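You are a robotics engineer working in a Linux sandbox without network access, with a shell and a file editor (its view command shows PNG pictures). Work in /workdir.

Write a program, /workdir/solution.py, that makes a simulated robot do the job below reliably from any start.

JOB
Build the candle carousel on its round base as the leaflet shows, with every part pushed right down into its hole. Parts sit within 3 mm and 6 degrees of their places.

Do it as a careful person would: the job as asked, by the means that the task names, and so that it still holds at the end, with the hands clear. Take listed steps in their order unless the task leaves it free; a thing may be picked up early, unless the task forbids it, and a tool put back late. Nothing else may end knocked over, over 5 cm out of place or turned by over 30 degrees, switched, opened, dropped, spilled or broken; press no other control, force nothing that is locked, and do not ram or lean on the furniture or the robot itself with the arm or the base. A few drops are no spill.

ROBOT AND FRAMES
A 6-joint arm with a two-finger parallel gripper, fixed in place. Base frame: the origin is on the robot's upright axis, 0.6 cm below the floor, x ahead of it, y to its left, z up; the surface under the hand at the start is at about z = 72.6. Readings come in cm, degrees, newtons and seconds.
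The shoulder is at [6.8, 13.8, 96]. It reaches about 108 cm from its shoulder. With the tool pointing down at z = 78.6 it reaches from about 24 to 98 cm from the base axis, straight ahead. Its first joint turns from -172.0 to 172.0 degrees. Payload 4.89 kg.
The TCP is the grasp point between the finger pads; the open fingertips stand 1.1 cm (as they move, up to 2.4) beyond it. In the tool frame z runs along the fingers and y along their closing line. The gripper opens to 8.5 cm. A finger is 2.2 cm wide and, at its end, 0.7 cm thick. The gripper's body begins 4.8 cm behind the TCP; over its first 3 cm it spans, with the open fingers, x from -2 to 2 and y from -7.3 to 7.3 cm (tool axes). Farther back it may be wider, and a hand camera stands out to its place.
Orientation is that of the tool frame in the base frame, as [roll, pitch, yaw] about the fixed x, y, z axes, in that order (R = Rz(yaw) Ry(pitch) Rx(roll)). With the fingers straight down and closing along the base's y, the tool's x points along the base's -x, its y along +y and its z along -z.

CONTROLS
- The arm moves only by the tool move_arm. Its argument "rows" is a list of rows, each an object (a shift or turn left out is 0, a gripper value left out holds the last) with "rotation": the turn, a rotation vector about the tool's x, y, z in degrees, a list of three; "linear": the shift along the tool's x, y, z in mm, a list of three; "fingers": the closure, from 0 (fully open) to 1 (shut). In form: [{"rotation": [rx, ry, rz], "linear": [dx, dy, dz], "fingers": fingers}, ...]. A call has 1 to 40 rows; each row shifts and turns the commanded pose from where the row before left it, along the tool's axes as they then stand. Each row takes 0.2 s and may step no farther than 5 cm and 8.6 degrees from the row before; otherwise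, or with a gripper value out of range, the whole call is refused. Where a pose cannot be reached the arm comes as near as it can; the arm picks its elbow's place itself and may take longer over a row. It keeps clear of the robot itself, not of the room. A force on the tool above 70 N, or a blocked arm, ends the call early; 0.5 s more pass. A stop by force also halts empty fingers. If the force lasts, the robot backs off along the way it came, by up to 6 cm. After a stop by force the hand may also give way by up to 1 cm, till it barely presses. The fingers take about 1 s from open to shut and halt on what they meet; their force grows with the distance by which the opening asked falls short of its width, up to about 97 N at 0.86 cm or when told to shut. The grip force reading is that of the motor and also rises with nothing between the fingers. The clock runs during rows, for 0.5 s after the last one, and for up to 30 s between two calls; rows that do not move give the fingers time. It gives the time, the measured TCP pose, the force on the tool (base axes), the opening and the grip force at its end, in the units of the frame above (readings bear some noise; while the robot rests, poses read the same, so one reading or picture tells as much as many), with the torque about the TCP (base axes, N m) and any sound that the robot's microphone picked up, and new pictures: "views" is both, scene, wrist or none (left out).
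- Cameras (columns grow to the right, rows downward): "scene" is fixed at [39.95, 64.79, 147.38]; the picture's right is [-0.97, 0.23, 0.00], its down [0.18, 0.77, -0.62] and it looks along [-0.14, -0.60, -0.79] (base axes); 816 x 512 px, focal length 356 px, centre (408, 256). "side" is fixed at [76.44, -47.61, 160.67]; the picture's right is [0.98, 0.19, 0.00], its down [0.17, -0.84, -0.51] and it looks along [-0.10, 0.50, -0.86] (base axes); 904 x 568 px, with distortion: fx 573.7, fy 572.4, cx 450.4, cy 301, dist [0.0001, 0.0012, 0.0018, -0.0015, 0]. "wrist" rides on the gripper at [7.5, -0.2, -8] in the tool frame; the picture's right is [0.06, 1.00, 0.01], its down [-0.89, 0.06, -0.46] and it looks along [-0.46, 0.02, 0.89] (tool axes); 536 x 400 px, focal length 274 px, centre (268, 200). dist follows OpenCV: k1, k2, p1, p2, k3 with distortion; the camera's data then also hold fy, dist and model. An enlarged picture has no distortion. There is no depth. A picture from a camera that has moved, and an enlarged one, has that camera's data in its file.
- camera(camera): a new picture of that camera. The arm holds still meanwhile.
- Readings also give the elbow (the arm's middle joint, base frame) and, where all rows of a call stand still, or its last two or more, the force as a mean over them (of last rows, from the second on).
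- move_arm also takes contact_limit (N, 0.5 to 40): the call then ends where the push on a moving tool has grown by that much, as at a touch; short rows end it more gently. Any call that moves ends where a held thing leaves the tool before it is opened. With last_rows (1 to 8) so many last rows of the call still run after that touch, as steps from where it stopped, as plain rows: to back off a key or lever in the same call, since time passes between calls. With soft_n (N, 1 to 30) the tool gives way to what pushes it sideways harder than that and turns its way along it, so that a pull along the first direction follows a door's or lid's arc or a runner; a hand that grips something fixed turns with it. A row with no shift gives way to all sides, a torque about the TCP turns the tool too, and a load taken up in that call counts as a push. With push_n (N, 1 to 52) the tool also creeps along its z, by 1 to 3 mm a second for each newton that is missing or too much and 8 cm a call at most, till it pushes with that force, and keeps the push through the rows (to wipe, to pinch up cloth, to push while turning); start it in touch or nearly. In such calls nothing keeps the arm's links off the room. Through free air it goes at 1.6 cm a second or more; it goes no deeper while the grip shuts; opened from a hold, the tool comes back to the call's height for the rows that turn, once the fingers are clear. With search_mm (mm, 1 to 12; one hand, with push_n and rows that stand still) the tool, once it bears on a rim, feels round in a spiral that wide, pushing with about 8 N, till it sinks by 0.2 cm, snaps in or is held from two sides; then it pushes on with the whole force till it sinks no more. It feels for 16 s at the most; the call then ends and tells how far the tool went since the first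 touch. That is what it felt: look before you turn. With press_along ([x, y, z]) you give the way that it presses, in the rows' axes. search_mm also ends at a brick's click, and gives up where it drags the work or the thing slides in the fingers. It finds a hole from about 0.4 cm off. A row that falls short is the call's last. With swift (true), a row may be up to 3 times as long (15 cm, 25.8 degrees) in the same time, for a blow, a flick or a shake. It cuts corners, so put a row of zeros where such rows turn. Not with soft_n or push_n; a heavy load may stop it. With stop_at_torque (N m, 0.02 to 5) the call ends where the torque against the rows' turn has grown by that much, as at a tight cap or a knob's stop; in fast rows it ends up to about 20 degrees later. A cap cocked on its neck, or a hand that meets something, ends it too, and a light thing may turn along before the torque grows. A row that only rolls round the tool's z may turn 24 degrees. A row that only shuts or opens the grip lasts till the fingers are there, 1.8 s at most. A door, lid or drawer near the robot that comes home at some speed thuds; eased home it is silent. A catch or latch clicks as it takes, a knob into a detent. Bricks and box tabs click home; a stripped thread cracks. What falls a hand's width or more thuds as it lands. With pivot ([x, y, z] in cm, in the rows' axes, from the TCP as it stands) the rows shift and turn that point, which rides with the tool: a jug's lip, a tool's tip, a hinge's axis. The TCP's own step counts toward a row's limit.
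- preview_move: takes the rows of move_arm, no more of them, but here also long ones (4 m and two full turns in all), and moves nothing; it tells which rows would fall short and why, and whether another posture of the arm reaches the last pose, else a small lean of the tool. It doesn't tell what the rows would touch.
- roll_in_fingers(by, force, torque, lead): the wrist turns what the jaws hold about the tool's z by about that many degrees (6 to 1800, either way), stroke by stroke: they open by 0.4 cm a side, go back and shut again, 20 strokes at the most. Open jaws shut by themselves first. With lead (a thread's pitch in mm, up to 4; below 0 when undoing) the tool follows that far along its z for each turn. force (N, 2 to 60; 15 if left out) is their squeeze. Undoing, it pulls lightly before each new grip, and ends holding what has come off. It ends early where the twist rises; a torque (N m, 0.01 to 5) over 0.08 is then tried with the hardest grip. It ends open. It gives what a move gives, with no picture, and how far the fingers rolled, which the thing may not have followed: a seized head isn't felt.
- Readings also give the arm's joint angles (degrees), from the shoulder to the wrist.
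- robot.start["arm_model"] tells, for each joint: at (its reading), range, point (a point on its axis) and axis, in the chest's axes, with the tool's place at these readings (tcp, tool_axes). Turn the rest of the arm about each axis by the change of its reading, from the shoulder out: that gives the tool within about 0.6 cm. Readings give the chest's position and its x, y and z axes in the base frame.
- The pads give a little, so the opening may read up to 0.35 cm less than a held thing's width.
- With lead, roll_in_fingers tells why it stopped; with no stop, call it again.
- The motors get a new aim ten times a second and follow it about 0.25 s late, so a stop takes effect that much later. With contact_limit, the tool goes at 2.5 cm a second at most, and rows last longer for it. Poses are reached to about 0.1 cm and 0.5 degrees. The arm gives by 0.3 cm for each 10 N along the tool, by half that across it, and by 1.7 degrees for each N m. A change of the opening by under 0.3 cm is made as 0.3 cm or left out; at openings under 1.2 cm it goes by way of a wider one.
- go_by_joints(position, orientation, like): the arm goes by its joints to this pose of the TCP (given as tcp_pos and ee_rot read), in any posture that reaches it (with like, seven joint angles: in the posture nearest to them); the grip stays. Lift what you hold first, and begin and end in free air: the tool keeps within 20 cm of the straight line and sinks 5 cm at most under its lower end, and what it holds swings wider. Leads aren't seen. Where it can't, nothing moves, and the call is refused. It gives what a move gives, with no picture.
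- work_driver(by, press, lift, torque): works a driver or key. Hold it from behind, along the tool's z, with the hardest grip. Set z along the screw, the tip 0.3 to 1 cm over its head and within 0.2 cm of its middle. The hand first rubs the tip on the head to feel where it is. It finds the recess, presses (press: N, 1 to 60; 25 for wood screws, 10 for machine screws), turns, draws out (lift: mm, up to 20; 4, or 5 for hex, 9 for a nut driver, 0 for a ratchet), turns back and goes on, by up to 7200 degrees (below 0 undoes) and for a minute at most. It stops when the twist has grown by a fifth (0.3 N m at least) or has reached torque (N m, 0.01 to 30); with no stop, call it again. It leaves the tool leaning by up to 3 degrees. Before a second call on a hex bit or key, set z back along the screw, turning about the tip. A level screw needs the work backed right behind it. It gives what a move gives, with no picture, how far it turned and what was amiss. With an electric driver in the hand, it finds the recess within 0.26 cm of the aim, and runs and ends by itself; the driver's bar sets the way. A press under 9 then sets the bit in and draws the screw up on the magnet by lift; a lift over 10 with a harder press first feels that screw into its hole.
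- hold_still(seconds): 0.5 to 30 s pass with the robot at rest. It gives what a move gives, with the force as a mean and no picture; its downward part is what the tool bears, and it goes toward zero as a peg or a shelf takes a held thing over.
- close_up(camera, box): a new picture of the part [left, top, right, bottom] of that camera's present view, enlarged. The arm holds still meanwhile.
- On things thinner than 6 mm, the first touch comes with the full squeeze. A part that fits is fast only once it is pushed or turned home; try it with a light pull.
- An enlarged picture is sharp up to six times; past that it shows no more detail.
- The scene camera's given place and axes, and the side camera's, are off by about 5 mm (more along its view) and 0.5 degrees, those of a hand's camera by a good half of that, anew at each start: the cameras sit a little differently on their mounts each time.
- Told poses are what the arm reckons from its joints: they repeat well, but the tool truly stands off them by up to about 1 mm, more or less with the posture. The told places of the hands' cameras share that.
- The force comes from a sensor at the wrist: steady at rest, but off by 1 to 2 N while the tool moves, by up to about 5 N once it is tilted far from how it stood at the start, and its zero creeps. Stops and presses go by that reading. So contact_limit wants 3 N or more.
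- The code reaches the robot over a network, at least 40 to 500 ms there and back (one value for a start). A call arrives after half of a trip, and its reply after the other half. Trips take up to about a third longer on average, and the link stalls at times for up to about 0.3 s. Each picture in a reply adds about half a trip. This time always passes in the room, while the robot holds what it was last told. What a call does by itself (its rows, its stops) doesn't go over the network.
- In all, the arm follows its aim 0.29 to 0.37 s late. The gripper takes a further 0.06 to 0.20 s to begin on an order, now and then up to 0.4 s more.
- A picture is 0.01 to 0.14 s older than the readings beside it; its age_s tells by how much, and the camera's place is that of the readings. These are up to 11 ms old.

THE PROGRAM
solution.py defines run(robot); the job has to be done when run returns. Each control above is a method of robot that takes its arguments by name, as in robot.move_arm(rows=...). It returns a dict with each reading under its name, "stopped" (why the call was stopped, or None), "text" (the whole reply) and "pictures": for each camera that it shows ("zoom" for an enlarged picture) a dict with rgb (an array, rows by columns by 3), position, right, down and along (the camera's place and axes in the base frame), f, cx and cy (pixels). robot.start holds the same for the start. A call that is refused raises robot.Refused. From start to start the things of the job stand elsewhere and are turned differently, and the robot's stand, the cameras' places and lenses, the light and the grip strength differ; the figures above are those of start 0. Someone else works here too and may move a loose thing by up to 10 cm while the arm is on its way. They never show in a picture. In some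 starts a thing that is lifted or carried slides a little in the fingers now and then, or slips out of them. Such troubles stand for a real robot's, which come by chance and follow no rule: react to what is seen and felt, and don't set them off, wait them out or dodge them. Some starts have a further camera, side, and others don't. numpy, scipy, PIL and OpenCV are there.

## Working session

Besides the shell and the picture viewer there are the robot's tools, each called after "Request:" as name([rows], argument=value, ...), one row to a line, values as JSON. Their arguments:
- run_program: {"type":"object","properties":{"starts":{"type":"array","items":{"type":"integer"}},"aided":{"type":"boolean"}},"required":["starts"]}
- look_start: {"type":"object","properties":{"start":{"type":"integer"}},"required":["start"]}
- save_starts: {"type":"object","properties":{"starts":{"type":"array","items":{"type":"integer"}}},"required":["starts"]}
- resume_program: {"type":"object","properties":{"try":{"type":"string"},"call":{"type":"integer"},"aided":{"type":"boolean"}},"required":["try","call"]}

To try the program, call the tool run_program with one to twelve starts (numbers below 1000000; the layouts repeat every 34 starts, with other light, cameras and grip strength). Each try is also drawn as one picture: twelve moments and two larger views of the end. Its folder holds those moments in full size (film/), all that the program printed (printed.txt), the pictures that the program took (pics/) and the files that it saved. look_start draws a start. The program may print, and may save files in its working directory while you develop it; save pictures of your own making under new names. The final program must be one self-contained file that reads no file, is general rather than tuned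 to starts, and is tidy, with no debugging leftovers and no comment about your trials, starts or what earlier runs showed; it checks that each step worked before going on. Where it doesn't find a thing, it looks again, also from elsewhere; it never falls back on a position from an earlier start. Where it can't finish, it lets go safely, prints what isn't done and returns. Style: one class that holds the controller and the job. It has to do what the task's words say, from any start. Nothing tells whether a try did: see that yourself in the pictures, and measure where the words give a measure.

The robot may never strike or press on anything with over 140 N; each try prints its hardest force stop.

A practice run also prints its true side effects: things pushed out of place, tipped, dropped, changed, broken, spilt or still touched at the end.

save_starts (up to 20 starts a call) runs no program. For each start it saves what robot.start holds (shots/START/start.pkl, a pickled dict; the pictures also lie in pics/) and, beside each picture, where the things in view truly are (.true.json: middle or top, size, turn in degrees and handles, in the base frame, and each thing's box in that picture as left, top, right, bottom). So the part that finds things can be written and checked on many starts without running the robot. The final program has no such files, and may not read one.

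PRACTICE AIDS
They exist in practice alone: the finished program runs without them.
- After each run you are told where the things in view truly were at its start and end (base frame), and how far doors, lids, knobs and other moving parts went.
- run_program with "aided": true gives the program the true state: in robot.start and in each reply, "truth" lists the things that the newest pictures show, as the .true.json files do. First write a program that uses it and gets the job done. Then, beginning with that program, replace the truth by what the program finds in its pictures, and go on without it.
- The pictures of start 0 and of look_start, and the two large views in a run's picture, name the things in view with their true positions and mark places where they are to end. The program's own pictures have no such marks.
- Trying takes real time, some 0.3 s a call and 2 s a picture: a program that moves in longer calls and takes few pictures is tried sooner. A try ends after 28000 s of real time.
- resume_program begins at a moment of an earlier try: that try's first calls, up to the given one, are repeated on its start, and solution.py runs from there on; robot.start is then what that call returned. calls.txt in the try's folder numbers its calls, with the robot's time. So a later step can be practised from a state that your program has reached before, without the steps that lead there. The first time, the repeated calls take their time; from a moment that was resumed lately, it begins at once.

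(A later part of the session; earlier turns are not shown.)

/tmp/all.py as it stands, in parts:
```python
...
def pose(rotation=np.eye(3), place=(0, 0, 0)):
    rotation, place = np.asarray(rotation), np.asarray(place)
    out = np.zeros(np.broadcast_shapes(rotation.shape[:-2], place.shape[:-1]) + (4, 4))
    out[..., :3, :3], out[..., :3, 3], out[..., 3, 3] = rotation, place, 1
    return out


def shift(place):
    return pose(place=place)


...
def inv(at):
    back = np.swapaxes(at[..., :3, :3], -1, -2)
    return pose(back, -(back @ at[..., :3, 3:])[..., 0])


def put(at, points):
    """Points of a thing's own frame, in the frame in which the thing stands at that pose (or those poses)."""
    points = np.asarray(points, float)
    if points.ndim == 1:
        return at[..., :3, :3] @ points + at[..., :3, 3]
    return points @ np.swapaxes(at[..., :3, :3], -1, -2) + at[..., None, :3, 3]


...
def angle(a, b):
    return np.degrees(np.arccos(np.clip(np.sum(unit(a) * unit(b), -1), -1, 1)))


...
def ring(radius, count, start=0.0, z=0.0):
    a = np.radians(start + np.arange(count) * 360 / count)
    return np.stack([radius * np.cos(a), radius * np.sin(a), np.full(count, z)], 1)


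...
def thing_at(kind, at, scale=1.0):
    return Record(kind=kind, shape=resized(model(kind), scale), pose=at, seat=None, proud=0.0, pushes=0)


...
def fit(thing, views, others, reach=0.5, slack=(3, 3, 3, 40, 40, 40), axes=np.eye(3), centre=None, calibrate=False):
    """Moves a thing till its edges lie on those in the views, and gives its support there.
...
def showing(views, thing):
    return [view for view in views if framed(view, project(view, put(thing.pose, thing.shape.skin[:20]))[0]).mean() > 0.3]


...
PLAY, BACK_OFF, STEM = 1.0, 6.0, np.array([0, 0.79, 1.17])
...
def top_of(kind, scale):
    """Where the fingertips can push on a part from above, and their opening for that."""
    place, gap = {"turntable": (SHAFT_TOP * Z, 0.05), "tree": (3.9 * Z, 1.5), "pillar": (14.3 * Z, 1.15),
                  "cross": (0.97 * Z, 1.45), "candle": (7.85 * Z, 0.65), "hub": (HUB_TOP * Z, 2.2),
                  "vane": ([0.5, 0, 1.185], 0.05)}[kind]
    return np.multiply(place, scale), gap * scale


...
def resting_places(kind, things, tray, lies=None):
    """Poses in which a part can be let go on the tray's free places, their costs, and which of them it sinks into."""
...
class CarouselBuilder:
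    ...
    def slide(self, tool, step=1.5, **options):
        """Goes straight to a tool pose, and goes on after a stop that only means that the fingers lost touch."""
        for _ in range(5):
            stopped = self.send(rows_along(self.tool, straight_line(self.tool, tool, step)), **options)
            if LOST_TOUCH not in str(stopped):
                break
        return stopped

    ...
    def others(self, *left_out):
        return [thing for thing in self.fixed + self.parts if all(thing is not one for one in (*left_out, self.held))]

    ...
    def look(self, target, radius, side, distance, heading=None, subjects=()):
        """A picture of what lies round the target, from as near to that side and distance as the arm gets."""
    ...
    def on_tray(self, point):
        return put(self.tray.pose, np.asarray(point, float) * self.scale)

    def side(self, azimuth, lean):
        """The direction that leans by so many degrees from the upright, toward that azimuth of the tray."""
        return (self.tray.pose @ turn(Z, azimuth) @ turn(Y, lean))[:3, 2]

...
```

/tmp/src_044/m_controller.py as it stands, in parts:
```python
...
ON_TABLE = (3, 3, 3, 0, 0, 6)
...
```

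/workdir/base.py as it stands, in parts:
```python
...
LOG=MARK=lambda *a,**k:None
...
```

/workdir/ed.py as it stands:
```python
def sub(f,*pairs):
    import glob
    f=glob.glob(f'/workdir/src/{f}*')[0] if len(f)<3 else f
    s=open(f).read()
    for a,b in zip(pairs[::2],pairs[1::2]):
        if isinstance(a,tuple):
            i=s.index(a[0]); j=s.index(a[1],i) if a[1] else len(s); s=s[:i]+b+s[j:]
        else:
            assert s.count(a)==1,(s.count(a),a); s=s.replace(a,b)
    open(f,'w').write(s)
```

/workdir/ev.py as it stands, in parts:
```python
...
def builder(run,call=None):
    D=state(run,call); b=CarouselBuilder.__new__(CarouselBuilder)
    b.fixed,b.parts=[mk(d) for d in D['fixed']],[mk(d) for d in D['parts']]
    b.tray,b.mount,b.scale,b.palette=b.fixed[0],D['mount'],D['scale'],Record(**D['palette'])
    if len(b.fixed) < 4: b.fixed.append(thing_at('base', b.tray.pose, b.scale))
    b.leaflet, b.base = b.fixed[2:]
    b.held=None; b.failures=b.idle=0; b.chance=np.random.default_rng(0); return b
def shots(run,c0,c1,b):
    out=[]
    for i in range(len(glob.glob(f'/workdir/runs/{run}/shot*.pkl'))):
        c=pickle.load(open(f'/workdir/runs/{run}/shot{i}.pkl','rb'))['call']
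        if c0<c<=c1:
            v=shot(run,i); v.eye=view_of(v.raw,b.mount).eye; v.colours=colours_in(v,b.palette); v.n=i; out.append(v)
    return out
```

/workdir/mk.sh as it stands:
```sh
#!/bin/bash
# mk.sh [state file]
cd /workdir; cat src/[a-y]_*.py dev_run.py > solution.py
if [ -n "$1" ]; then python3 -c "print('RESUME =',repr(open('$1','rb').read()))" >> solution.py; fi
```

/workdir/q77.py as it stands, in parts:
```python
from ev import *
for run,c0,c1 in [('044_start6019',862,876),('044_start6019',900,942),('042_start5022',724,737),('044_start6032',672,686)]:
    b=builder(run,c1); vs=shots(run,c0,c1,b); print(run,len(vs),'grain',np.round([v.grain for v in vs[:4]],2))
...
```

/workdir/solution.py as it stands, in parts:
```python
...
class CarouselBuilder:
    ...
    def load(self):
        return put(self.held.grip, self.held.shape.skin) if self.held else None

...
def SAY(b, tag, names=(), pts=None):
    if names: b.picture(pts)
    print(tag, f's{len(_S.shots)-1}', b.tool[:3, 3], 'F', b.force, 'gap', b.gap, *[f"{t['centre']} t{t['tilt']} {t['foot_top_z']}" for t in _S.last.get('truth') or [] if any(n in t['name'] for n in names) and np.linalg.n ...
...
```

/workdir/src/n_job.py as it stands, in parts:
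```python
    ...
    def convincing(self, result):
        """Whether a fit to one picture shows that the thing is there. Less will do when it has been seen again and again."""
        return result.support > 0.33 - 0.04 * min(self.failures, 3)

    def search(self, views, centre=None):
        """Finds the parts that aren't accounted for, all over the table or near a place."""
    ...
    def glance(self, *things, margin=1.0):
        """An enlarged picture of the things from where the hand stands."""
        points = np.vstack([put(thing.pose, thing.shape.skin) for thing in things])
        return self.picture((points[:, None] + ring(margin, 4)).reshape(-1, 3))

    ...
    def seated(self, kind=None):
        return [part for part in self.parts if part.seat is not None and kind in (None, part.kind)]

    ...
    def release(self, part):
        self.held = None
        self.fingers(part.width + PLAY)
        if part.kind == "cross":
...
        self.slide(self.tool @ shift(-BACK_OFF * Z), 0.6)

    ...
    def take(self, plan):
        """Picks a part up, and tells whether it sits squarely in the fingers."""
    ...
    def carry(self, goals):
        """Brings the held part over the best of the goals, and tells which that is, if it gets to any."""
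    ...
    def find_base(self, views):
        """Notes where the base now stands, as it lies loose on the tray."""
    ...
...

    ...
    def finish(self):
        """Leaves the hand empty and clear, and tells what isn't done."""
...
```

```bash
cd /workdir && python3 - <<'E'
from ed import sub
sub('n',('        if part.kind == "cross":\n            # A finger may stay','    def take(self'),'''        if part.kind == "cross":
            self.slip_off(part)
        self.slide(self.tool @ shift(-BACK_OFF * Z), 0.6)

    def slip_off(self, cross):
        """A finger may stay wedged in an inner corner of the cross and take it along. A short way down frees it."""
        level = self.tool
        for push in (10, 20, 30):
            self.slide(shift(-0.9 * Z) @ level, 0.1, contact_limit=push)
            self.slide(shift(0.9 * Z) @ level, 0.15)
            view = self.glance(cross)
            trials = [thing_at("cross", at, self.scale) for at in (cross.pose, self.tool @ inv(level) @ cross.pose)]
            stayed, lifted = (fit(trial, [view], self.others(cross), 0.8, (0.1, 0.5, 0.05, 1, 1, 5), level[:3, :3]).support
                              for trial in trials)
            LOG("NOTE", view, trials, stayed=stayed, lifted=lifted)
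            if lifted < max(stayed, 0.3):
                break

''',
'''            place = place + top_of("vane", self.scale)[0] * Z
''','''            place = place + top_of("vane", self.scale)[0] * Z
        if part.kind == "cross" and part.seat is not None:
            # With one arm down on its pillar already, the push goes to the arm that stands highest.
            arm = max(ring(6.8 * self.scale, 4), key=lambda hole: part.pose[2, :3] @ hole)
            place = place + arm * (part.pose[2, :3] @ arm > max(part.proud - 0.15, 0.07))
''',
'for _ in range(6):\n                height, push','for _ in range(10):\n                height, push',
'{"candle": 2.5, "hub"','{"cross": 0.9, "candle": 2.5, "hub"',
'''    def review(self, views, parts):''','''    def steady(self, view):
        """Corrects a view by the base in it, as the camera's told pose is a little off, and differently in each posture."""
        seen = thing_at("base", self.base.pose, self.scale)
        result = fit(seen, [view], self.others(self.base), 0.5, (0.07, 0.07, 0.07, 0.2, 0.2, 0.2), centre=view.eye[:3, 3])
        if result.support > 0.33 and result.samples > 80:
            view.eye = self.base.pose @ inv(seen.pose) @ view.eye

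    def review(self, views, parts):''',
'''        self.find_base(views)
        faint = []
''','''        self.find_base(views)
        for view in views:
            self.steady(view)
        faint = []
''',
'            if result.support > 0.33:\n                part.pose = seen.pose','            if result.support > (0.28 if holder else 0.33):\n                part.pose = seen.pose',
('    def finish(self):','        undone = [f'),'''    def finish(self):
        """Leaves the hand empty and clear, and tells what isn't done."""
        moves = [lambda: self.held and self.carry(resting_places(self.held.kind, self.others(), self.tray)),
                 lambda: self.held and self.slide(shift(-30 * Z) @ self.tool, 0.4, contact_limit=4),
                 lambda: self.held and self.release(self.held),
                 lambda: self.tray and self.look(self.on_tray(12 * Z), 16, self.side(180, 25), 48)]
        for move in moves:
            try:
                move()
            except (RuntimeError, self.robot.Refused) as trouble:
                print(trouble)
''')
E
cat > q78.py <<'E'
from ev import *
import base
def L(tag,view=None,things=(),**k):
    if tag=='review': print(k['kind'][:2],'%.2f'%k['support'],end=' ')
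    elif tag=='sorted': print('\n  ',k)
base.LOG=L
for run,cs,c0,c1 in [('044_start6019',852,862,876),('044_start6019',1350,1336,1350),('042_start5022',737,725,737),('044_start6029',805,793,805)]:
  for st in (0,1):
    b=builder(run,cs); vs=shots(run,c0,c1,b)[-4:]
    if not st: b.steady=lambda v:None
    b.review(vs,b.seated()); print('   tilt',' '.join('%s%.1f'%(p.kind[:2],angle(p.pose[:3,2],Z)) for p in b.seated()))
E
OMP_NUM_THREADS=1 python3 q78.py
```

```text
ba 0.34 tu 0.38 tr 0.37 tr 0.37 tr 0.31 pi 0.40 pi 0.51 pi 0.45 pi 0.36 cr 0.38 ca 0.42 ca 0.50 ca 0.49 ca 0.50 hu 0.42 
   {'proud': 'ca-0.05 ca-0.01 ca0.23 ca0.10 cr0.05 tr0.01 tr-0.04 hu-0.01 pi0.03 pi-0.04 pi-0.03 tu0.04 pi0.12 tr-0.14', 'parts': 20}
   tilt ca3.8 ca0.8 ca3.4 ca0.4 cr0.2 tr1.6 tr0.8 hu2.9 pi0.5 pi0.4 pi0.2 tu0.4 pi0.5 tr0.6
ba 0.34 tu 0.49 tr 0.47 tr 0.52 tr 0.42 pi 0.55 pi 0.57 pi 0.53 pi 0.49 cr 0.44 ca 0.54 ca 0.53 ca 0.58 ca 0.54 hu 0.50 
   {'proud': 'ca0.08 ca0.11 ca0.05 ca0.09 cr0.05 tr-0.00 tr-0.01 hu-0.02 pi0.04 pi0.03 pi0.08 tu0.02 pi0.07 tr-0.03', 'parts': 20}
   tilt ca0.3 ca0.9 ca0.4 ca0.3 cr0.0 tr0.3 tr0.3 hu0.6 pi0.2 pi0.1 pi0.1 tu0.1 pi0.1 tr0.3
ba 0.37 tu 0.41 tr 0.39 tr 0.43 tr 0.32 pi 0.40 pi 0.55 pi 0.47 pi 0.40 cr 0.40 ca 0.44 ca 0.50 ca 0.48 ca 0.52 hu 0.39 va 0.46 va 0.56 va 0.43 va 0.48 va 0.56 va 0.45 
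   {'proud': 'ca-0.08 ca-0.00 ca0.32 ca0.08 cr0.05 tr0.01 tr-0.06 hu-0.04 va-0.02 va0.01 va0.03 va-0.06 va0.01 pi-0.01 pi-0.01 pi-0.03 va-0.12 tu0.02 pi0.06 tr-0.09', 'parts': 20}
   tilt ca3.3 ca0.7 ca2.3 ca0.3 cr0.5 tr0.6 tr0.6 hu1.4 va3.2 va3.2 va4.3 va3.6 va3.3 pi0.9 pi0.2 pi0.1 va2.4 tu0.6 pi0.5 tr0.3
ba 0.37 tu 0.52 tr 0.45 tr 0.53 tr 0.43 pi 0.56 pi 0.60 pi 0.53 pi 0.50 cr 0.46 ca 0.56 ca 0.52 ca 0.58 ca 0.57 hu 0.42 va 0.49 va 0.64 va 0.52 va 0.57 va 0.59 va 0.48 
   {'proud': 'ca0.05 ca0.07 ca0.09 ca0.08 cr0.05 tr-0.00 tr-0.02 hu-0.04 va-0.03 va-0.01 va0.06 va0.04 va0.03 pi0.04 pi0.04 pi0.06 va0.07 tu0.02 pi0.06 tr-0.04', 'parts': 20}
   tilt ca0.7 ca0.7 ca0.1 ca0.3 cr0.1 tr0.3 tr0.5 hu0.9 va3.1 va3.1 va3.5 va3.4 va3.2 pi0.3 pi0.0 pi0.1 va3.4 tu0.2 pi0.1 tr0.2
ba 0.49 tu 0.47 tr 0.44 tr 0.34 tr 0.40 pi 0.44 pi 0.52 pi 0.47 pi 0.58 cr 0.52 ca 0.35 ca 0.57 ca 0.51 ca 0.56 hu 0.45 va 0.58 va 0.50 va 0.51 va 0.41 va 0.53 va 0.63 
   {'proud': 'tu0.01 ca0.10 ca0.19 ca0.11 ca0.22 cr0.08 tr0.01 tr0.13 tr-0.01 va-0.02 va-0.06 va0.02 va-0.01 va0.06 hu0.07 pi-0.06 pi0.17 pi0.01 pi0.10 va-0.02', 'parts': 20}
   tilt tu0.3 ca0.2 ca2.4 ca2.2 ca0.3 cr0.1 tr0.8 tr0.7 tr1.5 va3.3 va2.5 va2.9 va3.5 va4.1 hu2.3 pi0.1 pi0.5 pi0.2 pi0.2 va3.9
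ba 0.49 tu 0.60 tr 0.59 tr 0.51 tr 0.51 pi 0.59 pi 0.60 pi 0.62 pi 0.66 cr 0.63 ca 0.56 ca 0.59 ca 0.54 ca 0.60 hu 0.49 va 0.67 va 0.55 va 0.56 va 0.55 va 0.61 va 0.70 
   {'proud': 'tu0.03 ca0.07 ca0.08 ca0.13 ca0.13 cr0.09 tr-0.00 tr-0.02 tr-0.02 va0.03 va0.02 va0.07 va0.01 va0.02 hu0.02 pi0.08 pi0.09 pi0.07 pi0.08 va0.00', 'parts': 20}
   tilt tu0.2 ca0.5 ca0.6 ca2.8 ca0.3 cr0.1 tr0.1 tr0.5 tr0.5 va3.2 va2.3 va2.7 va4.2 va4.4 hu0.8 pi0.2 pi0.3 pi0.2 pi0.2 va4.2
ba 0.53 tu 0.57 tr 0.48 tr 0.52 tr 0.46 pi 0.53 pi 0.52 pi 0.56 pi 0.63 cr 0.51 ca 0.57 ca 0.47 ca 0.56 ca 0.60 hu 0.50 va 0.53 va 0.68 va 0.58 va 0.53 va 0.58 va 0.61 
   {'proud': 'tu0.00 ca0.06 ca0.10 ca0.09 ca0.11 tr-0.00 tr-0.00 tr-0.04 hu0.01 va-0.01 va0.00 va0.03 va0.01 va0.05 va0.01 pi0.04 pi0.04 pi0.03 pi0.05 cr0.18', 'parts': 20}
   tilt tu0.1 ca1.0 ca0.6 ca0.3 ca0.6 tr0.4 tr0.2 tr0.7 hu1.0 va3.9 va2.6 va3.3 va4.2 va3.8 va2.4 pi0.3 pi0.1 pi0.2 pi0.1 cr1.0
ba 0.53 tu 0.58 tr 0.49 tr 0.52 tr 0.46 pi 0.54 pi 0.53 pi 0.57 pi 0.65 cr 0.51 ca 0.52 ca 0.54 ca 0.63 ca 0.55 hu 0.50 va 0.55 va 0.69 va 0.60 va 0.54 va 0.58 va 0.64 
   {'proud': 'tu0.01 ca0.08 ca0.10 ca0.14 ca0.06 tr0.00 tr0.00 tr-0.02 hu-0.00 va0.02 va0.02 va0.03 va0.03 va0.02 va0.03 pi0.05 pi0.06 pi0.04 pi0.04 cr0.20', 'parts': 20}
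   tilt tu0.1 ca0.8 ca0.7 ca0.3 ca0.3 tr0.5 tr0.2 tr0.5 hu0.8 va4.0 va2.6 va3.2 va4.2 va3.7 va2.3 pi0.2 pi0.1 pi0.1 pi0.1 cr1.0
```

```bash
cd /workdir && python3 - <<'E'
from ed import sub
sub('n',('    def steady(self, view):','    def review('),'',
'''        for view in views:
            self.steady(view)
''','''        self.steady(views, self.base)
''')
sub('m','''            raise RuntimeError("the tray doesn't look as it should")
        return views
''','''            raise RuntimeError("the tray doesn't look as it should")
        self.steady(views, self.tray)
        return views

    def steady(self, views, thing):
        """Corrects each view by a thing in it, as the camera's told pose is a little off in each posture of the arm."""
        for view in views:
            seen = thing_at(thing.kind, thing.pose, self.scale)
            result = fit(seen, [view], self.parts, 0.5, (0.07, 0.07, 0.07, 0.2, 0.2, 0.2), centre=view.eye[:3, 3])
            if result.support > 0.33 and result.samples > 80:
                view.eye = thing.pose @ inv(seen.pose) @ view.eye
''',
'        if result.support < 0.45:\n','        if not self.convincing(result, 0.45):\n',
'if fit(self.tray, close, [], 1.5, ON_TABLE, calibrate=True).support > 0.45:','if self.convincing(fit(self.tray, close, [], 1.5, ON_TABLE, calibrate=True), 0.45):')
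sub('n',('    def convincing(','    def search('),'''    def convincing(self, result, support=0.33):
        """Whether a fit shows that the thing is there. Less will do when it has been seen again and again."""
        return result.support > support - 0.04 * min(self.failures, 3)

''')
E
tail -5 src/m_controller.py; head -3 src/n_job.py
cat > q79.py <<'E'
from ev import *
for run in ['044_start6019','042_start5022','044_start6032','044_start6029']:
  for st in (0,1):
    b=builder(run); vs=shots(run,4,77,b); kit=thing_at('kit',b.tray.pose,b.scale)
    if st: b.steady(vs,kit)
    r=fit(thing_at('kit',b.tray.pose,b.scale),vs,[],0.2,ON_TABLE)
    T={}
    for v in vs:
        for t in v.truth or []: T[(t['name'],tuple(np.round(t['centre'])))]=t
    S=[];err=[];tl=[]
    for p in b.parts:
        S.append(fit(p,showing(vs,p),b.others(p),0.3).support)
        if p.kind in('candle','pillar'):
            c=put(p.pose,(3.98 if p.kind=='candle' else 8)*b.scale*Z)
            t=min(T.values(),key=lambda t:np.linalg.norm(np.array(t['centre'])-c)); err.append(c-t['centre']); tl.append(angle(p.pose[:3,2],Z))
    print(run,st,'kit %.2f'%r.support,'parts min %.2f mean %.2f'%(min(S),np.mean(S)),np.mean(err,0).round(2),np.std(err,0).round(2),'tilt %.2f'%np.mean(tl))
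E
OMP_NUM_THREADS=1 python3 q79.py
```

```text
        for view in views:
            seen = thing_at(thing.kind, thing.pose, self.scale)
            result = fit(seen, [view], self.parts, 0.5, (0.07, 0.07, 0.07, 0.2, 0.2, 0.2), centre=view.eye[:3, 3])
            if result.support > 0.33 and result.samples > 80:
                view.eye = thing.pose @ inv(seen.pose) @ view.eye

    def missing(self, kind):
        return ORDER[kind] - sum(part.kind == kind for part in self.parts)
044_start6019 0 kit 0.52 parts min 0.37 mean 0.55 [ 0.1  -0.11  0.09] [0.03 0.04 0.07] tilt 0.31
044_start6019 1 kit 0.58 parts min 0.39 mean 0.59 [ 0.12 -0.11  0.07] [0.03 0.04 0.06] tilt 0.21
042_start5022 0 kit 0.61 parts min 0.45 mean 0.60 [-0.04  0.14  0.1 ] [0.03 0.03 0.04] tilt 0.23
042_start5022 1 kit 0.67 parts min 0.48 mean 0.63 [-0.05  0.16  0.08] [0.03 0.03 0.03] tilt 0.22
044_start6032 0 kit 0.65 parts min 0.45 mean 0.63 [-0.06 -0.03  0.15] [0.02 0.04 0.02] tilt 0.21
044_start6032 1 kit 0.67 parts min 0.46 mean 0.64 [-0.04 -0.03  0.15] [0.02 0.04 0.03] tilt 0.19
044_start6029 0 kit 0.61 parts min 0.40 mean 0.62 [0.04 0.   0.04] [0.02 0.03 0.03] tilt 0.14
044_start6029 1 kit 0.63 parts min 0.41 mean 0.62 [0.05 0.01 0.04] [0.02 0.03 0.02] tilt 0.14
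```

```bash
cd /workdir && ./mk.sh runs/044_start6023/state330.pkl; python3 - >> solution.py <<'E'
import pickle
e=pickle.load(open('runs/044_start6023/ev129.pkl','rb'))
print('CP=np.array(%r)'%e['things'][0]['pose'].tolist())
E
cat >> solution.py <<'E'
def EXP(b):
    b.ready=True
    c=[p for p in b.parts if p.kind=='cross'][0]; c.pose=CP; c.width=5.26
    b.release(c); SAY(b,'end',('cross',))
    print(open('log.txt').read())
E
```

```text
(no output)
```

Request:
resume_program(try="044_start6023", call=358, aided=true)

```text
start 6023: the program ran to its end; ended at 630 s after 7 calls; force stops 0; side effects: none; picture: runs/046_start6023/film.png
truly, at the start (base frame, cm): carousel turntable middle [78.7, 49.8, 84.0], turned 86.0 degrees; small turned tree middle [46.3, 56.7, 76.7], turned -95.0 degrees; small turned tree middle [42.5, 36.1, 75.8], turned -44.0 degrees; small turned tree middle [53.4, 27.7, 75.8], turned 15.0 degrees; turned pillar middle [82.7, 40.3, 82.0], turned 22.0 degrees; turned pillar middle [86.4, 45.4, 82.0], turned -46.0 degrees; turned pillar middle [87.1, 37.1, 82.0], turned 13.0 degrees; turned pillar middle [90.8, 42.2, 82.0], turned 143.0 degrees; carousel cross middle [74.2, 27.0, 74.2], turned 105.0 degrees; thin candle middle [36.4, 48.5, 77.7], turned 116.0 degrees; thin candle middle [42.2, 52.2, 77.7], turned -168.0 degrees; thin candle middle [49.0, 65.9, 77.7], turned 80.0 degrees; thin candle middle [52.2, 70.3, 77.7], turned 82.0 degrees; vane hub middle [59.0, 33.5, 75.8], turned 122.0 degrees; wooden vane middle [36.7, 41.0, 73.9], turned -31.0 degrees; wooden vane middle [28.6, 55.7, 74.4], turned 49.0 degrees
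truly, at the end (base frame, cm): carousel turntable middle [58.5, 51.5, 84.6], turned 85.0 degrees; small turned tree middle [57.2, 54.4, 79.0], turned -61.0 degrees; small turned tree middle [56.7, 48.9, 79.0], turned 110.0 degrees; small turned tree middle [61.7, 51.2, 79.0], turned 110.0 degrees; turned pillar middle [57.4, 58.2, 82.0], turned 32.0 degrees; turned pillar middle [65.2, 52.6, 82.0], turned -104.0 degrees; turned pillar middle [51.8, 50.3, 82.0], turned 7.0 degrees; turned pillar middle [59.6, 44.8, 82.0], turned -161.0 degrees; carousel cross middle [58.5, 51.5, 88.8], turned 100.0 degrees; thin candle middle [36.4, 48.5, 77.7], turned 116.0 degrees; thin candle middle [42.2, 52.2, 77.7], turned -168.0 degrees; thin candle middle [49.0, 65.9, 77.7], turned 80.0 degrees; thin candle middle [52.2, 70.3, 77.7], turned 82.0 degrees; vane hub middle [59.0, 33.5, 75.8], turned 122.0 degrees; wooden vane middle [36.7, 41.0, 73.9], turned -31.0 degrees; wooden vane middle [28.6, 55.7, 74.4], turned 49.0 degrees
end s1 [58.53 51.49 96.98] F [-0.3 -0.7 -0.9] gap 6.26 [58.5, 51.5, 88.8] t0 [88.2, 89.3]
1 c5 NOTE stayed=0.62 lifted=0.34
```

```bash
cd /workdir && ./mk.sh && rm -rf /tmp/src_047 && cp -r src /tmp/src_047
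```

```text
(no output)
```

Request:
run_program(starts=[6029,6036,6038,6039,6049,6020,6021,6024,6025], aided=true)

```text
start 6029: the program ran to its end; ended at 1089 s after 665 calls; force stops 0; side effects: none; picture: runs/047_start6029/film.png
truly, at the start (base frame, cm): carousel turntable middle [81.5, 24.4, 83.6], turned 74.0 degrees; small turned tree middle [72.5, 41.4, 76.5], turned -114.0 degrees; small turned tree middle [39.9, 28.4, 76.5], turned 133.0 degrees; small turned tree middle [45.4, 19.9, 76.5], turned 127.0 degrees; turned pillar middle [83.1, 14.4, 81.6], turned -50.0 degrees; turned pillar middle [87.8, 18.4, 81.6], turned -109.0 degrees; turned pillar middle [86.5, 10.3, 81.6], turned -50.0 degrees; turned pillar middle [91.3, 14.3, 81.6], turned 147.0 degrees; carousel cross middle [71.1, 6.2, 74.0], turned -167.0 degrees; thin candle middle [40.8, 33.3, 77.4], turned -61.0 degrees; thin candle middle [47.3, 35.4, 77.4], turned -42.0 degrees; thin candle middle [58.3, 44.2, 77.4], turned -39.0 degrees; thin candle middle [61.1, 50.3, 77.4], turned -150.0 degrees; vane hub middle [60.4, 10.4, 75.5], turned 162.0 degrees; wooden vane middle [30.3, 41.9, 74.7], turned 102.0 degrees; wooden vane middle [37.3, 44.8, 75.7], turned 130.0 degrees
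truly, at the end (base frame, cm): carousel turntable middle [62.6, 30.9, 84.2], turned 69.0 degrees; small turned tree middle [65.6, 29.7, 78.7], turned -72.0 degrees; small turned tree middle [60.3, 28.9, 78.7], turned 32.0 degrees; small turned tree middle [62.2, 34.0, 78.7], turned 172.0 degrees; turned pillar middle [56.0, 31.4, 81.6], turned -16.0 degrees; turned pillar middle [69.3, 30.3, 81.6], turned -121.0 degrees; turned pillar middle [62.1, 24.2, 81.6], turned -131.0 degrees; turned pillar middle [63.2, 37.5, 81.6], turned 132.0 degrees; carousel cross middle [62.6, 30.8, 88.4], turned 175.0 degrees; thin candle middle [68.4, 24.1, 79.2], turned 165.0 degrees; thin candle middle [57.0, 37.6, 79.2], turned -1.0 degrees; thin candle middle [69.4, 36.5, 79.2], turned -112.0 degrees; thin candle middle [56.0, 25.2, 79.2], turned -16.0 degrees; vane hub middle [62.7, 30.9, 94.4], turned -171.0 degrees; wooden vane middle [64.9, 36.7, 94.7], turned 70.0 degrees; wooden vane middle [60.5, 25.1, 95.1], turned -111.0 degrees
The carousel is built.

start 6036: the program ran to its end; ended at 1554 s after 730 calls; force stops 0; side effects: none; picture: runs/047_start6036/film.png
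truly, at the start (base frame, cm): carousel turntable middle [73.1, 20.9, 83.9], turned 169.0 degrees; small turned tree middle [29.5, 22.5, 75.8], turned 131.0 degrees; small turned tree middle [47.5, 4.5, 76.7], turned 64.0 degrees; small turned tree middle [43.9, 17.1, 76.7], turned 153.0 degrees; turned pillar middle [75.0, 11.0, 81.9], turned -48.0 degrees; turned pillar middle [79.6, 15.1, 81.9], turned -5.0 degrees; turned pillar middle [78.5, 7.0, 81.9], turned -63.0 degrees; turned pillar middle [83.2, 11.1, 81.9], turned 163.0 degrees; carousel cross middle [61.8, 2.0, 74.2], turned 84.0 degrees; thin candle middle [32.3, 28.6, 77.6], turned -157.0 degrees; thin candle middle [33.6, 32.8, 77.6], turned 23.0 degrees; thin candle middle [48.0, 42.6, 77.6], turned -55.0 degrees; thin candle middle [50.8, 48.3, 77.6], turned 136.0 degrees; vane hub middle [49.4, 9.4, 75.8], turned -68.0 degrees; wooden vane middle [24.2, 36.3, 75.9], turned 132.0 degrees; wooden vane middle [28.4, 40.1, 75.9], turned 132.0 degrees
truly, at the end (base frame, cm): carousel turntable middle [54.2, 26.8, 84.4], turned -167.0 degrees; small turned tree middle [51.9, 24.7, 79.0], turned -94.0 degrees; small turned tree middle [53.5, 29.9, 79.0], turned 81.0 degrees; small turned tree middle [57.2, 25.9, 79.0], turned 162.0 degrees; turned pillar middle [54.6, 33.5, 81.9], turned 108.0 degrees; turned pillar middle [47.5, 27.2, 81.9], turned -10.0 degrees; turned pillar middle [60.8, 26.4, 81.9], turned -36.0 degrees; turned pillar middle [53.8, 20.2, 81.9], turned -157.0 degrees; carousel cross middle [54.2, 26.8, 88.5], turned 86.0 degrees; thin candle middle [48.4, 33.3, 79.4], turned -124.0 degrees; thin candle middle [47.5, 21.0, 79.4], turned 174.0 degrees; thin candle middle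 [60.7, 32.6, 79.4], turned 166.0 degrees; thin candle middle [60.0, 20.3, 79.4], turned 170.0 degrees; vane hub middle [54.2, 26.8, 94.6], turned -47.0 degrees; wooden vane middle [48.2, 25.4, 95.1], turned -167.0 degrees; wooden vane middle [60.2, 28.2, 95.1], turned 13.0 degrees
the hub isn't where it was
The carousel is built.

start 6038: the program ran to its end; ended at 1945 s after 1211 calls; force stops 0; side effects: none; picture: runs/047_start6038/film.png
truly, at the start (base frame, cm): carousel turntable middle [92.9, 13.9, 82.4], turned 158.0 degrees; small turned tree middle [70.5, 39.9, 75.6], turned 100.0 degrees; small turned tree middle [61.9, 11.7, 75.9], turned -51.0 degrees; small turned tree middle [44.7, 27.6, 75.6], turned 150.0 degrees; turned pillar middle [94.2, 4.3, 80.5], turned 50.0 degrees; turned pillar middle [98.8, 8.0, 80.5], turned 41.0 degrees; turned pillar middle [97.4, 0.3, 80.5], turned -10.0 degrees; turned pillar middle [102.0, 4.0, 80.5], turned -130.0 degrees; carousel cross middle [83.5, -5.0, 73.2], turned -5.0 degrees; thin candle middle [54.2, 23.3, 76.5], turned -59.0 degrees; thin candle middle [58.3, 26.5, 76.5], turned -104.0 degrees; thin candle middle [70.0, 35.8, 76.5], turned -177.0 degrees; thin candle middle [74.0, 39.1, 76.5], turned 117.0 degrees; vane hub middle [57.1, 7.8, 73.9], turned -22.0 degrees; wooden vane middle [39.1, 38.3, 73.6], turned 141.0 degrees; wooden vane middle [51.1, 34.4, 74.9], turned 129.0 degrees
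truly, at the end (base frame, cm): carousel turntable middle [75.1, 20.3, 83.0], turned -173.0 degrees; small turned tree middle [72.6, 18.4, 77.9], turned 173.0 degrees; small turned tree middle [74.6, 23.2, 77.8], turned 175.0 degrees; small turned tree middle [77.8, 19.1, 77.7], turned -19.0 degrees; turned pillar middle [75.8, 26.6, 80.6], turned 52.0 degrees; turned pillar middle [81.4, 19.5, 80.5], turned -36.0 degrees; turned pillar middle [74.3, 13.9, 80.6], turned 38.0 degrees; turned pillar middle [68.8, 21.0, 81.1], turned -94.0 degrees; carousel cross middle [75.3, 20.3, 87.2], turned -6.0 degrees; thin candle middle [69.7, 26.9, 78.2], turned 125.0 degrees; thin candle middle [80.0, 13.6, 78.2], turned -121.0 degrees; thin candle middle [81.5, 25.4, 78.2], turned -90.0 degrees; thin candle middle [68.1, 15.0, 78.2], turned -127.0 degrees; vane hub middle [75.4, 20.4, 92.7], turned -54.0 degrees; wooden vane middle [69.5, 19.8, 93.1], turned -174.0 degrees; wooden vane middle [81.2, 21.0, 93.4], turned 6.0 degrees
the pillar isn't seen in its hole
the cross isn't seen in the fingers
the cross isn't seen in the fingers
Not done: a pillar stands 6 mm proud, a cross stands 4 mm proud

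start 6039: the program ran to its end; ended at 1304 s after 718 calls; force stops 0; side effects: none; picture: runs/047_start6039/film.png
truly, at the start (base frame, cm): carousel turntable middle [87.4, 12.9, 83.3], turned -129.0 degrees; small turned tree middle [48.9, 12.0, 75.7], turned -112.0 degrees; small turned tree middle [60.5, 6.7, 77.4], turned 5.0 degrees; small turned tree middle [39.7, 25.8, 75.7], turned -72.0 degrees; turned pillar middle [88.3, 3.5, 81.4], turned 178.0 degrees; turned pillar middle [93.0, 6.9, 81.4], turned -67.0 degrees; turned pillar middle [91.3, -0.6, 81.4], turned -53.0 degrees; turned pillar middle [96.0, 2.8, 81.4], turned -134.0 degrees; carousel cross middle [75.3, -4.7, 74.1], turned 171.0 degrees; thin candle middle [49.4, 23.6, 77.4], turned 13.0 degrees; thin candle middle [53.5, 26.7, 77.4], turned -16.0 degrees; thin candle middle [64.7, 32.8, 77.4], turned 98.0 degrees; thin candle middle [69.3, 40.9, 77.4], turned 72.0 degrees; vane hub middle [62.6, 1.7, 75.6], turned -161.0 degrees; wooden vane middle [42.4, 31.5, 75.8], turned 127.0 degrees; wooden vane middle [46.7, 34.7, 75.8], turned 127.0 degrees
truly, at the end (base frame, cm): carousel turntable middle [70.0, 20.2, 83.8], turned -171.0 degrees; small turned tree middle [72.7, 19.1, 78.6], turned 165.0 degrees; small turned tree middle [69.5, 23.1, 78.6], turned -36.0 degrees; small turned tree middle [67.7, 18.3, 78.6], turned 175.0 degrees; turned pillar middle [76.2, 19.2, 81.4], turned 169.0 degrees; turned pillar middle [70.9, 26.4, 81.4], turned -73.0 degrees; turned pillar middle [69.0, 13.9, 81.4], turned -160.0 degrees; turned pillar middle [63.7, 21.1, 81.4], turned -150.0 degrees; carousel cross middle [70.0, 20.2, 87.7], turned 171.0 degrees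; thin candle middle [63.2, 15.2, 79.1], turned 150.0 degrees; thin candle middle [65.0, 26.9, 79.1], turned -95.0 degrees; thin candle middle [76.6, 25.1, 79.1], turned 83.0 degrees; thin candle middle [74.9, 13.4, 79.1], turned 55.0 degrees; vane hub middle [70.0, 20.2, 93.4], turned -171.0 degrees; wooden vane middle [72.1, 25.6, 93.9], turned 69.0 degrees; wooden vane middle [67.9, 14.7, 94.0], turned -111.0 degrees
The carousel is built.

start 6049: the program ran to its end; ended at 1265 s after 713 calls; force stops 0; side effects: none; picture: runs/047_start6049/film.png
truly, at the start (base frame, cm): carousel turntable middle [79.9, 36.3, 82.6], turned 141.0 degrees; small turned tree middle [43.6, 30.0, 75.6], turned -38.0 degrees; small turned tree middle [45.2, 21.0, 72.5], turned -32.0 degrees; small turned tree middle [39.4, 26.6, 74.4], turned -86.0 degrees; turned pillar middle [83.6, 26.8, 80.5], turned 162.0 degrees; turned pillar middle [87.4, 31.8, 80.5], turned -89.0 degrees; turned pillar middle [87.9, 23.5, 80.5], turned 150.0 degrees; turned pillar middle [91.7, 28.4, 80.5], turned -157.0 degrees; carousel cross middle [73.7, 15.6, 72.8], turned -87.0 degrees; thin candle middle [37.6, 36.4, 76.2], turned -107.0 degrees; thin candle middle [40.9, 40.7, 76.2], turned 89.0 degrees; thin candle middle [48.6, 51.7, 76.2], turned 118.0 degrees; thin candle middle [54.1, 57.6, 76.2], turned 143.0 degrees; vane hub middle [60.1, 17.4, 74.4], turned -85.0 degrees; wooden vane middle [27.9, 38.7, 72.6], turned -125.0 degrees; wooden vane middle [23.3, 47.7, 73.7], turned 146.0 degrees
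truly, at the end (base frame, cm): carousel turntable middle [59.8, 38.8, 83.2], turned -154.0 degrees; small turned tree middle [63.0, 38.6, 77.6], turned -4.0 degrees; small turned tree middle [58.1, 36.1, 77.6], turned 86.0 degrees; small turned tree middle [58.4, 41.6, 77.6], turned -45.0 degrees; turned pillar middle [59.0, 45.5, 80.5], turned -116.0 degrees; turned pillar middle [53.1, 38.0, 80.5], turned -109.0 degrees; turned pillar middle [66.6, 39.7, 80.5], turned -178.0 degrees; turned pillar middle [60.7, 32.1, 80.5], turned 71.0 degrees; carousel cross middle [59.9, 38.8, 87.3], turned -82.0 degrees; thin candle middle [52.7, 44.3, 78.0], turned -63.0 degrees; thin candle middle [54.4, 31.8, 78.0], turned -162.0 degrees; thin candle middle [65.3, 45.8, 78.0], turned 105.0 degrees; thin candle middle [66.9, 33.3, 78.0], turned -83.0 degrees; vane hub middle [59.8, 38.8, 93.5], turned -95.0 degrees; wooden vane middle [54.1, 36.1, 93.9], turned -155.0 degrees; wooden vane middle [64.9, 35.2, 94.0], turned -35.0 degrees
The carousel is built.

start 6020: the program ran to its end; ended at 1203 s after 694 calls; force stops 0; side effects: none; picture: runs/047_start6020/film.png
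truly, at the start (base frame, cm): carousel turntable middle [78.9, 28.3, 83.2], turned -38.0 degrees; small turned tree middle [32.2, 23.0, 75.0], turned 150.0 degrees; small turned tree middle [45.7, 16.2, 75.9], turned 162.0 degrees; small turned tree middle [52.0, 14.7, 76.2], turned -38.0 degrees; turned pillar middle [82.6, 18.7, 81.1], turned 103.0 degrees; turned pillar middle [86.5, 23.7, 81.1], turned 47.0 degrees; turned pillar middle [87.0, 15.4, 81.1], turned -112.0 degrees; turned pillar middle [90.8, 20.3, 81.1], turned -131.0 degrees; carousel cross middle [72.4, 4.9, 73.3], turned 40.0 degrees; thin candle middle [36.5, 28.5, 76.8], turned 41.0 degrees; thin candle middle [39.9, 32.8, 76.8], turned 28.0 degrees; thin candle middle [51.5, 43.7, 76.8], turned -98.0 degrees; thin candle middle [50.2, 50.0, 76.8], turned 86.0 degrees; vane hub middle [59.7, 9.4, 74.9], turned -100.0 degrees; wooden vane middle [26.9, 34.7, 75.1], turned 142.0 degrees; wooden vane middle [30.5, 39.2, 75.1], turned 142.0 degrees
truly, at the end (base frame, cm): carousel turntable middle [58.9, 30.8, 83.8], turned -37.0 degrees; small turned tree middle [56.9, 28.2, 78.2], turned -46.0 degrees; small turned tree middle [57.6, 33.7, 78.2], turned -157.0 degrees; small turned tree middle [62.0, 30.4, 78.2], turned 26.0 degrees; turned pillar middle [58.0, 37.4, 81.1], turned -170.0 degrees; turned pillar middle [52.1, 29.9, 81.1], turned 55.0 degrees; turned pillar middle [65.6, 31.5, 81.1], turned -83.0 degrees; turned pillar middle [59.7, 24.0, 81.1], turned -72.0 degrees; carousel cross middle [58.8, 30.7, 87.9], turned 97.0 degrees; thin candle middle [53.3, 23.7, 78.7], turned -138.0 degrees; thin candle middle [51.8, 36.3, 78.7], turned -120.0 degrees; thin candle middle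 [64.4, 37.8, 78.7], turned 164.0 degrees; thin candle middle [65.8, 25.2, 78.7], turned 80.0 degrees; vane hub middle [58.9, 30.8, 94.2], turned -97.0 degrees; wooden vane middle [58.1, 24.6, 94.7], turned -97.0 degrees; wooden vane middle [63.9, 27.0, 94.7], turned -37.0 degrees
The carousel is built.

start 6021: the program ran to its end; ended at 1270 s after 668 calls; force stops 0; side effects: none; picture: runs/047_start6021/film.png
truly, at the start (base frame, cm): carousel turntable middle [81.5, 31.2, 83.3], turned 10.0 degrees; small turned tree middle [47.4, 26.2, 77.5], turned -165.0 degrees; small turned tree middle [58.7, 20.9, 76.6], turned -89.0 degrees; small turned tree middle [44.3, 22.3, 75.8], turned -130.0 degrees; turned pillar middle [84.3, 22.1, 81.4], turned -41.0 degrees; turned pillar middle [88.2, 26.5, 81.4], turned -137.0 degrees; turned pillar middle [88.1, 18.8, 81.4], turned 23.0 degrees; turned pillar middle [92.0, 23.1, 81.4], turned 122.0 degrees; carousel cross middle [75.6, 11.6, 74.2], turned 34.0 degrees; thin candle middle [41.3, 35.7, 77.5], turned 46.0 degrees; thin candle middle [46.8, 34.8, 77.5], turned -114.0 degrees; thin candle middle [57.2, 46.8, 77.5], turned 38.0 degrees; thin candle middle [57.0, 54.2, 77.5], turned 167.0 degrees; vane hub middle [55.9, 12.9, 75.4], turned -137.0 degrees; wooden vane middle [33.8, 39.8, 75.8], turned 139.0 degrees; wooden vane middle [37.4, 43.9, 75.8], turned 139.0 degrees
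truly, at the end (base frame, cm): carousel turntable middle [62.9, 34.6, 83.9], turned -41.0 degrees; small turned tree middle [65.8, 34.0, 78.7], turned 108.0 degrees; small turned tree middle [61.9, 37.3, 78.7], turned 145.0 degrees; small turned tree middle [60.9, 32.3, 78.7], turned 19.0 degrees; turned pillar middle [62.5, 40.9, 81.4], turned -45.0 degrees; turned pillar middle [69.2, 35.0, 81.4], turned -156.0 degrees; turned pillar middle [63.3, 28.4, 81.5], turned -80.0 degrees; turned pillar middle [56.6, 34.2, 81.4], turned 110.0 degrees; carousel cross middle [62.9, 34.6, 87.7], turned 94.0 degrees; thin candle middle [69.2, 29.1, 79.1], turned 27.0 degrees; thin candle middle [56.7, 40.0, 79.1], turned -95.0 degrees; thin candle middle [68.4, 40.8, 79.1], turned 20.0 degrees; thin candle middle [57.5, 28.4, 79.1], turned 46.0 degrees; vane hub middle [62.8, 34.6, 93.4], turned -99.0 degrees; wooden vane middle [61.9, 28.8, 93.9], turned -99.0 degrees; wooden vane middle [57.4, 32.5, 93.9], turned -159.0 degrees
The carousel is built.

start 6024: the program ran to its end; ended at 1439 s after 679 calls; force stops 0; side effects: none; picture: runs/047_start6024/film.png
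truly, at the start (base frame, cm): carousel turntable middle [88.9, 1.4, 83.3], turned -70.0 degrees; small turned tree middle [59.5, -7.1, 76.3], turned 170.0 degrees; small turned tree middle [41.6, 19.1, 75.5], turned -38.0 degrees; small turned tree middle [45.1, 13.6, 75.5], turned 130.0 degrees; turned pillar middle [89.0, -8.3, 81.3], turned 151.0 degrees; turned pillar middle [94.1, -5.2, 81.3], turned -73.0 degrees; turned pillar middle [91.5, -15.6, 81.3], turned -160.0 degrees; turned pillar middle [96.8, -9.7, 81.3], turned 17.0 degrees; carousel cross middle [74.4, -17.6, 73.9], turned -8.0 degrees; thin candle middle [51.0, 13.2, 77.2], turned 44.0 degrees; thin candle middle [55.6, 18.5, 77.2], turned 52.0 degrees; thin candle middle [70.0, 24.1, 77.2], turned -78.0 degrees; thin candle middle [73.0, 29.2, 77.2], turned 17.0 degrees; vane hub middle [53.1, -1.6, 75.0], turned 114.0 degrees; wooden vane middle [44.7, 24.5, 75.6], turned 121.0 degrees; wooden vane middle [49.4, 27.4, 75.6], turned 121.0 degrees
truly, at the end (base frame, cm): carousel turntable middle [71.9, 10.4, 83.9], turned -57.0 degrees; small turned tree middle [71.7, 13.4, 78.5], turned -132.0 degrees; small turned tree middle [74.6, 9.0, 78.5], turned -165.0 degrees; small turned tree middle [69.4, 8.7, 78.5], turned -109.0 degrees; turned pillar middle [65.6, 12.0, 81.3], turned 143.0 degrees; turned pillar middle [73.4, 16.7, 81.3], turned -83.0 degrees; turned pillar middle [78.1, 8.9, 81.3], turned -83.0 degrees; turned pillar middle [70.3, 4.1, 81.3], turned 76.0 degrees; carousel cross middle [71.9, 10.4, 87.8], turned -14.0 degrees; thin candle middle [67.5, 17.7, 79.0], turned 95.0 degrees; thin candle middle [76.3, 3.0, 79.0], turned 93.0 degrees; thin candle middle [79.2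, 14.8, 79.0], turned -119.0 degrees; thin candle middle [64.6, 6.0, 79.0], turned 137.0 degrees; vane hub middle [71.9, 10.4, 93.7], turned -171.0 degrees; wooden vane middle [77.8, 11.3, 94.3], turned 9.0 degrees; wooden vane middle [66.0, 9.4, 94.1], turned -171.0 degrees
The carousel is built.

start 6025: the program ran to its end; ended at 1087 s after 661 calls; force stops 0; side effects: none; picture: runs/047_start6025/film.png
truly, at the start (base frame, cm): carousel turntable middle [75.4, 29.8, 82.5], turned -40.0 degrees; small turned tree middle [22.5, 32.3, 74.7], turned 165.0 degrees; small turned tree middle [47.1, 11.7, 74.7], turned -150.0 degrees; small turned tree middle [68.4, 45.3, 74.7], turned -60.0 degrees; turned pillar middle [78.5, 20.5, 80.5], turned -40.0 degrees; turned pillar middle [82.4, 25.1, 80.5], turned 48.0 degrees; turned pillar middle [82.5, 17.1, 80.5], turned 25.0 degrees; turned pillar middle [86.4, 21.7, 80.5], turned 80.0 degrees; carousel cross middle [68.5, 7.6, 73.1], turned -177.0 degrees; thin candle middle [34.7, 31.6, 76.4], turned -108.0 degrees; thin candle middle [38.1, 35.6, 76.4], turned 10.0 degrees; thin candle middle [46.5, 49.2, 76.4], turned 89.0 degrees; thin candle middle [49.6, 53.2, 76.4], turned 79.0 degrees; vane hub middle [53.7, 13.0, 74.6], turned -115.0 degrees; wooden vane middle [17.9, 41.5, 73.9], turned -19.0 degrees; wooden vane middle [29.4, 42.1, 74.7], turned 140.0 degrees
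truly, at the end (base frame, cm): carousel turntable middle [56.1, 32.9, 83.1], turned -41.0 degrees; small turned tree middle [54.1, 30.6, 77.7], turned -53.0 degrees; small turned tree middle [55.1, 35.8, 77.7], turned -101.0 degrees; small turned tree middle [59.2, 32.3, 77.7], turned -17.0 degrees; turned pillar middle [55.6, 39.4, 80.5], turned -40.0 degrees; turned pillar middle [62.7, 33.5, 80.5], turned 33.0 degrees; turned pillar middle [56.6, 26.4, 80.5], turned -40.0 degrees; turned pillar middle [49.6, 32.4, 80.5], turned 117.0 degrees; carousel cross middle [56.2, 32.9, 87.1], turned -175.0 degrees; thin candle middle [61.8, 39.5, 78.2], turned -118.0 degrees; thin candle middle [50.5, 26.4, 78.2], turned 173.0 degrees; thin candle middle [49.6, 38.6, 78.2], turned 137.0 degrees; thin candle middle [62.6, 27.4, 78.2], turned -59.0 degrees; vane hub middle [56.1, 32.9, 93.0], turned -101.0 degrees; wooden vane middle [50.4, 31.0, 93.5], turned -161.0 degrees; wooden vane middle [60.6, 28.9, 93.6], turned -41.0 degrees
The carousel is built.
```

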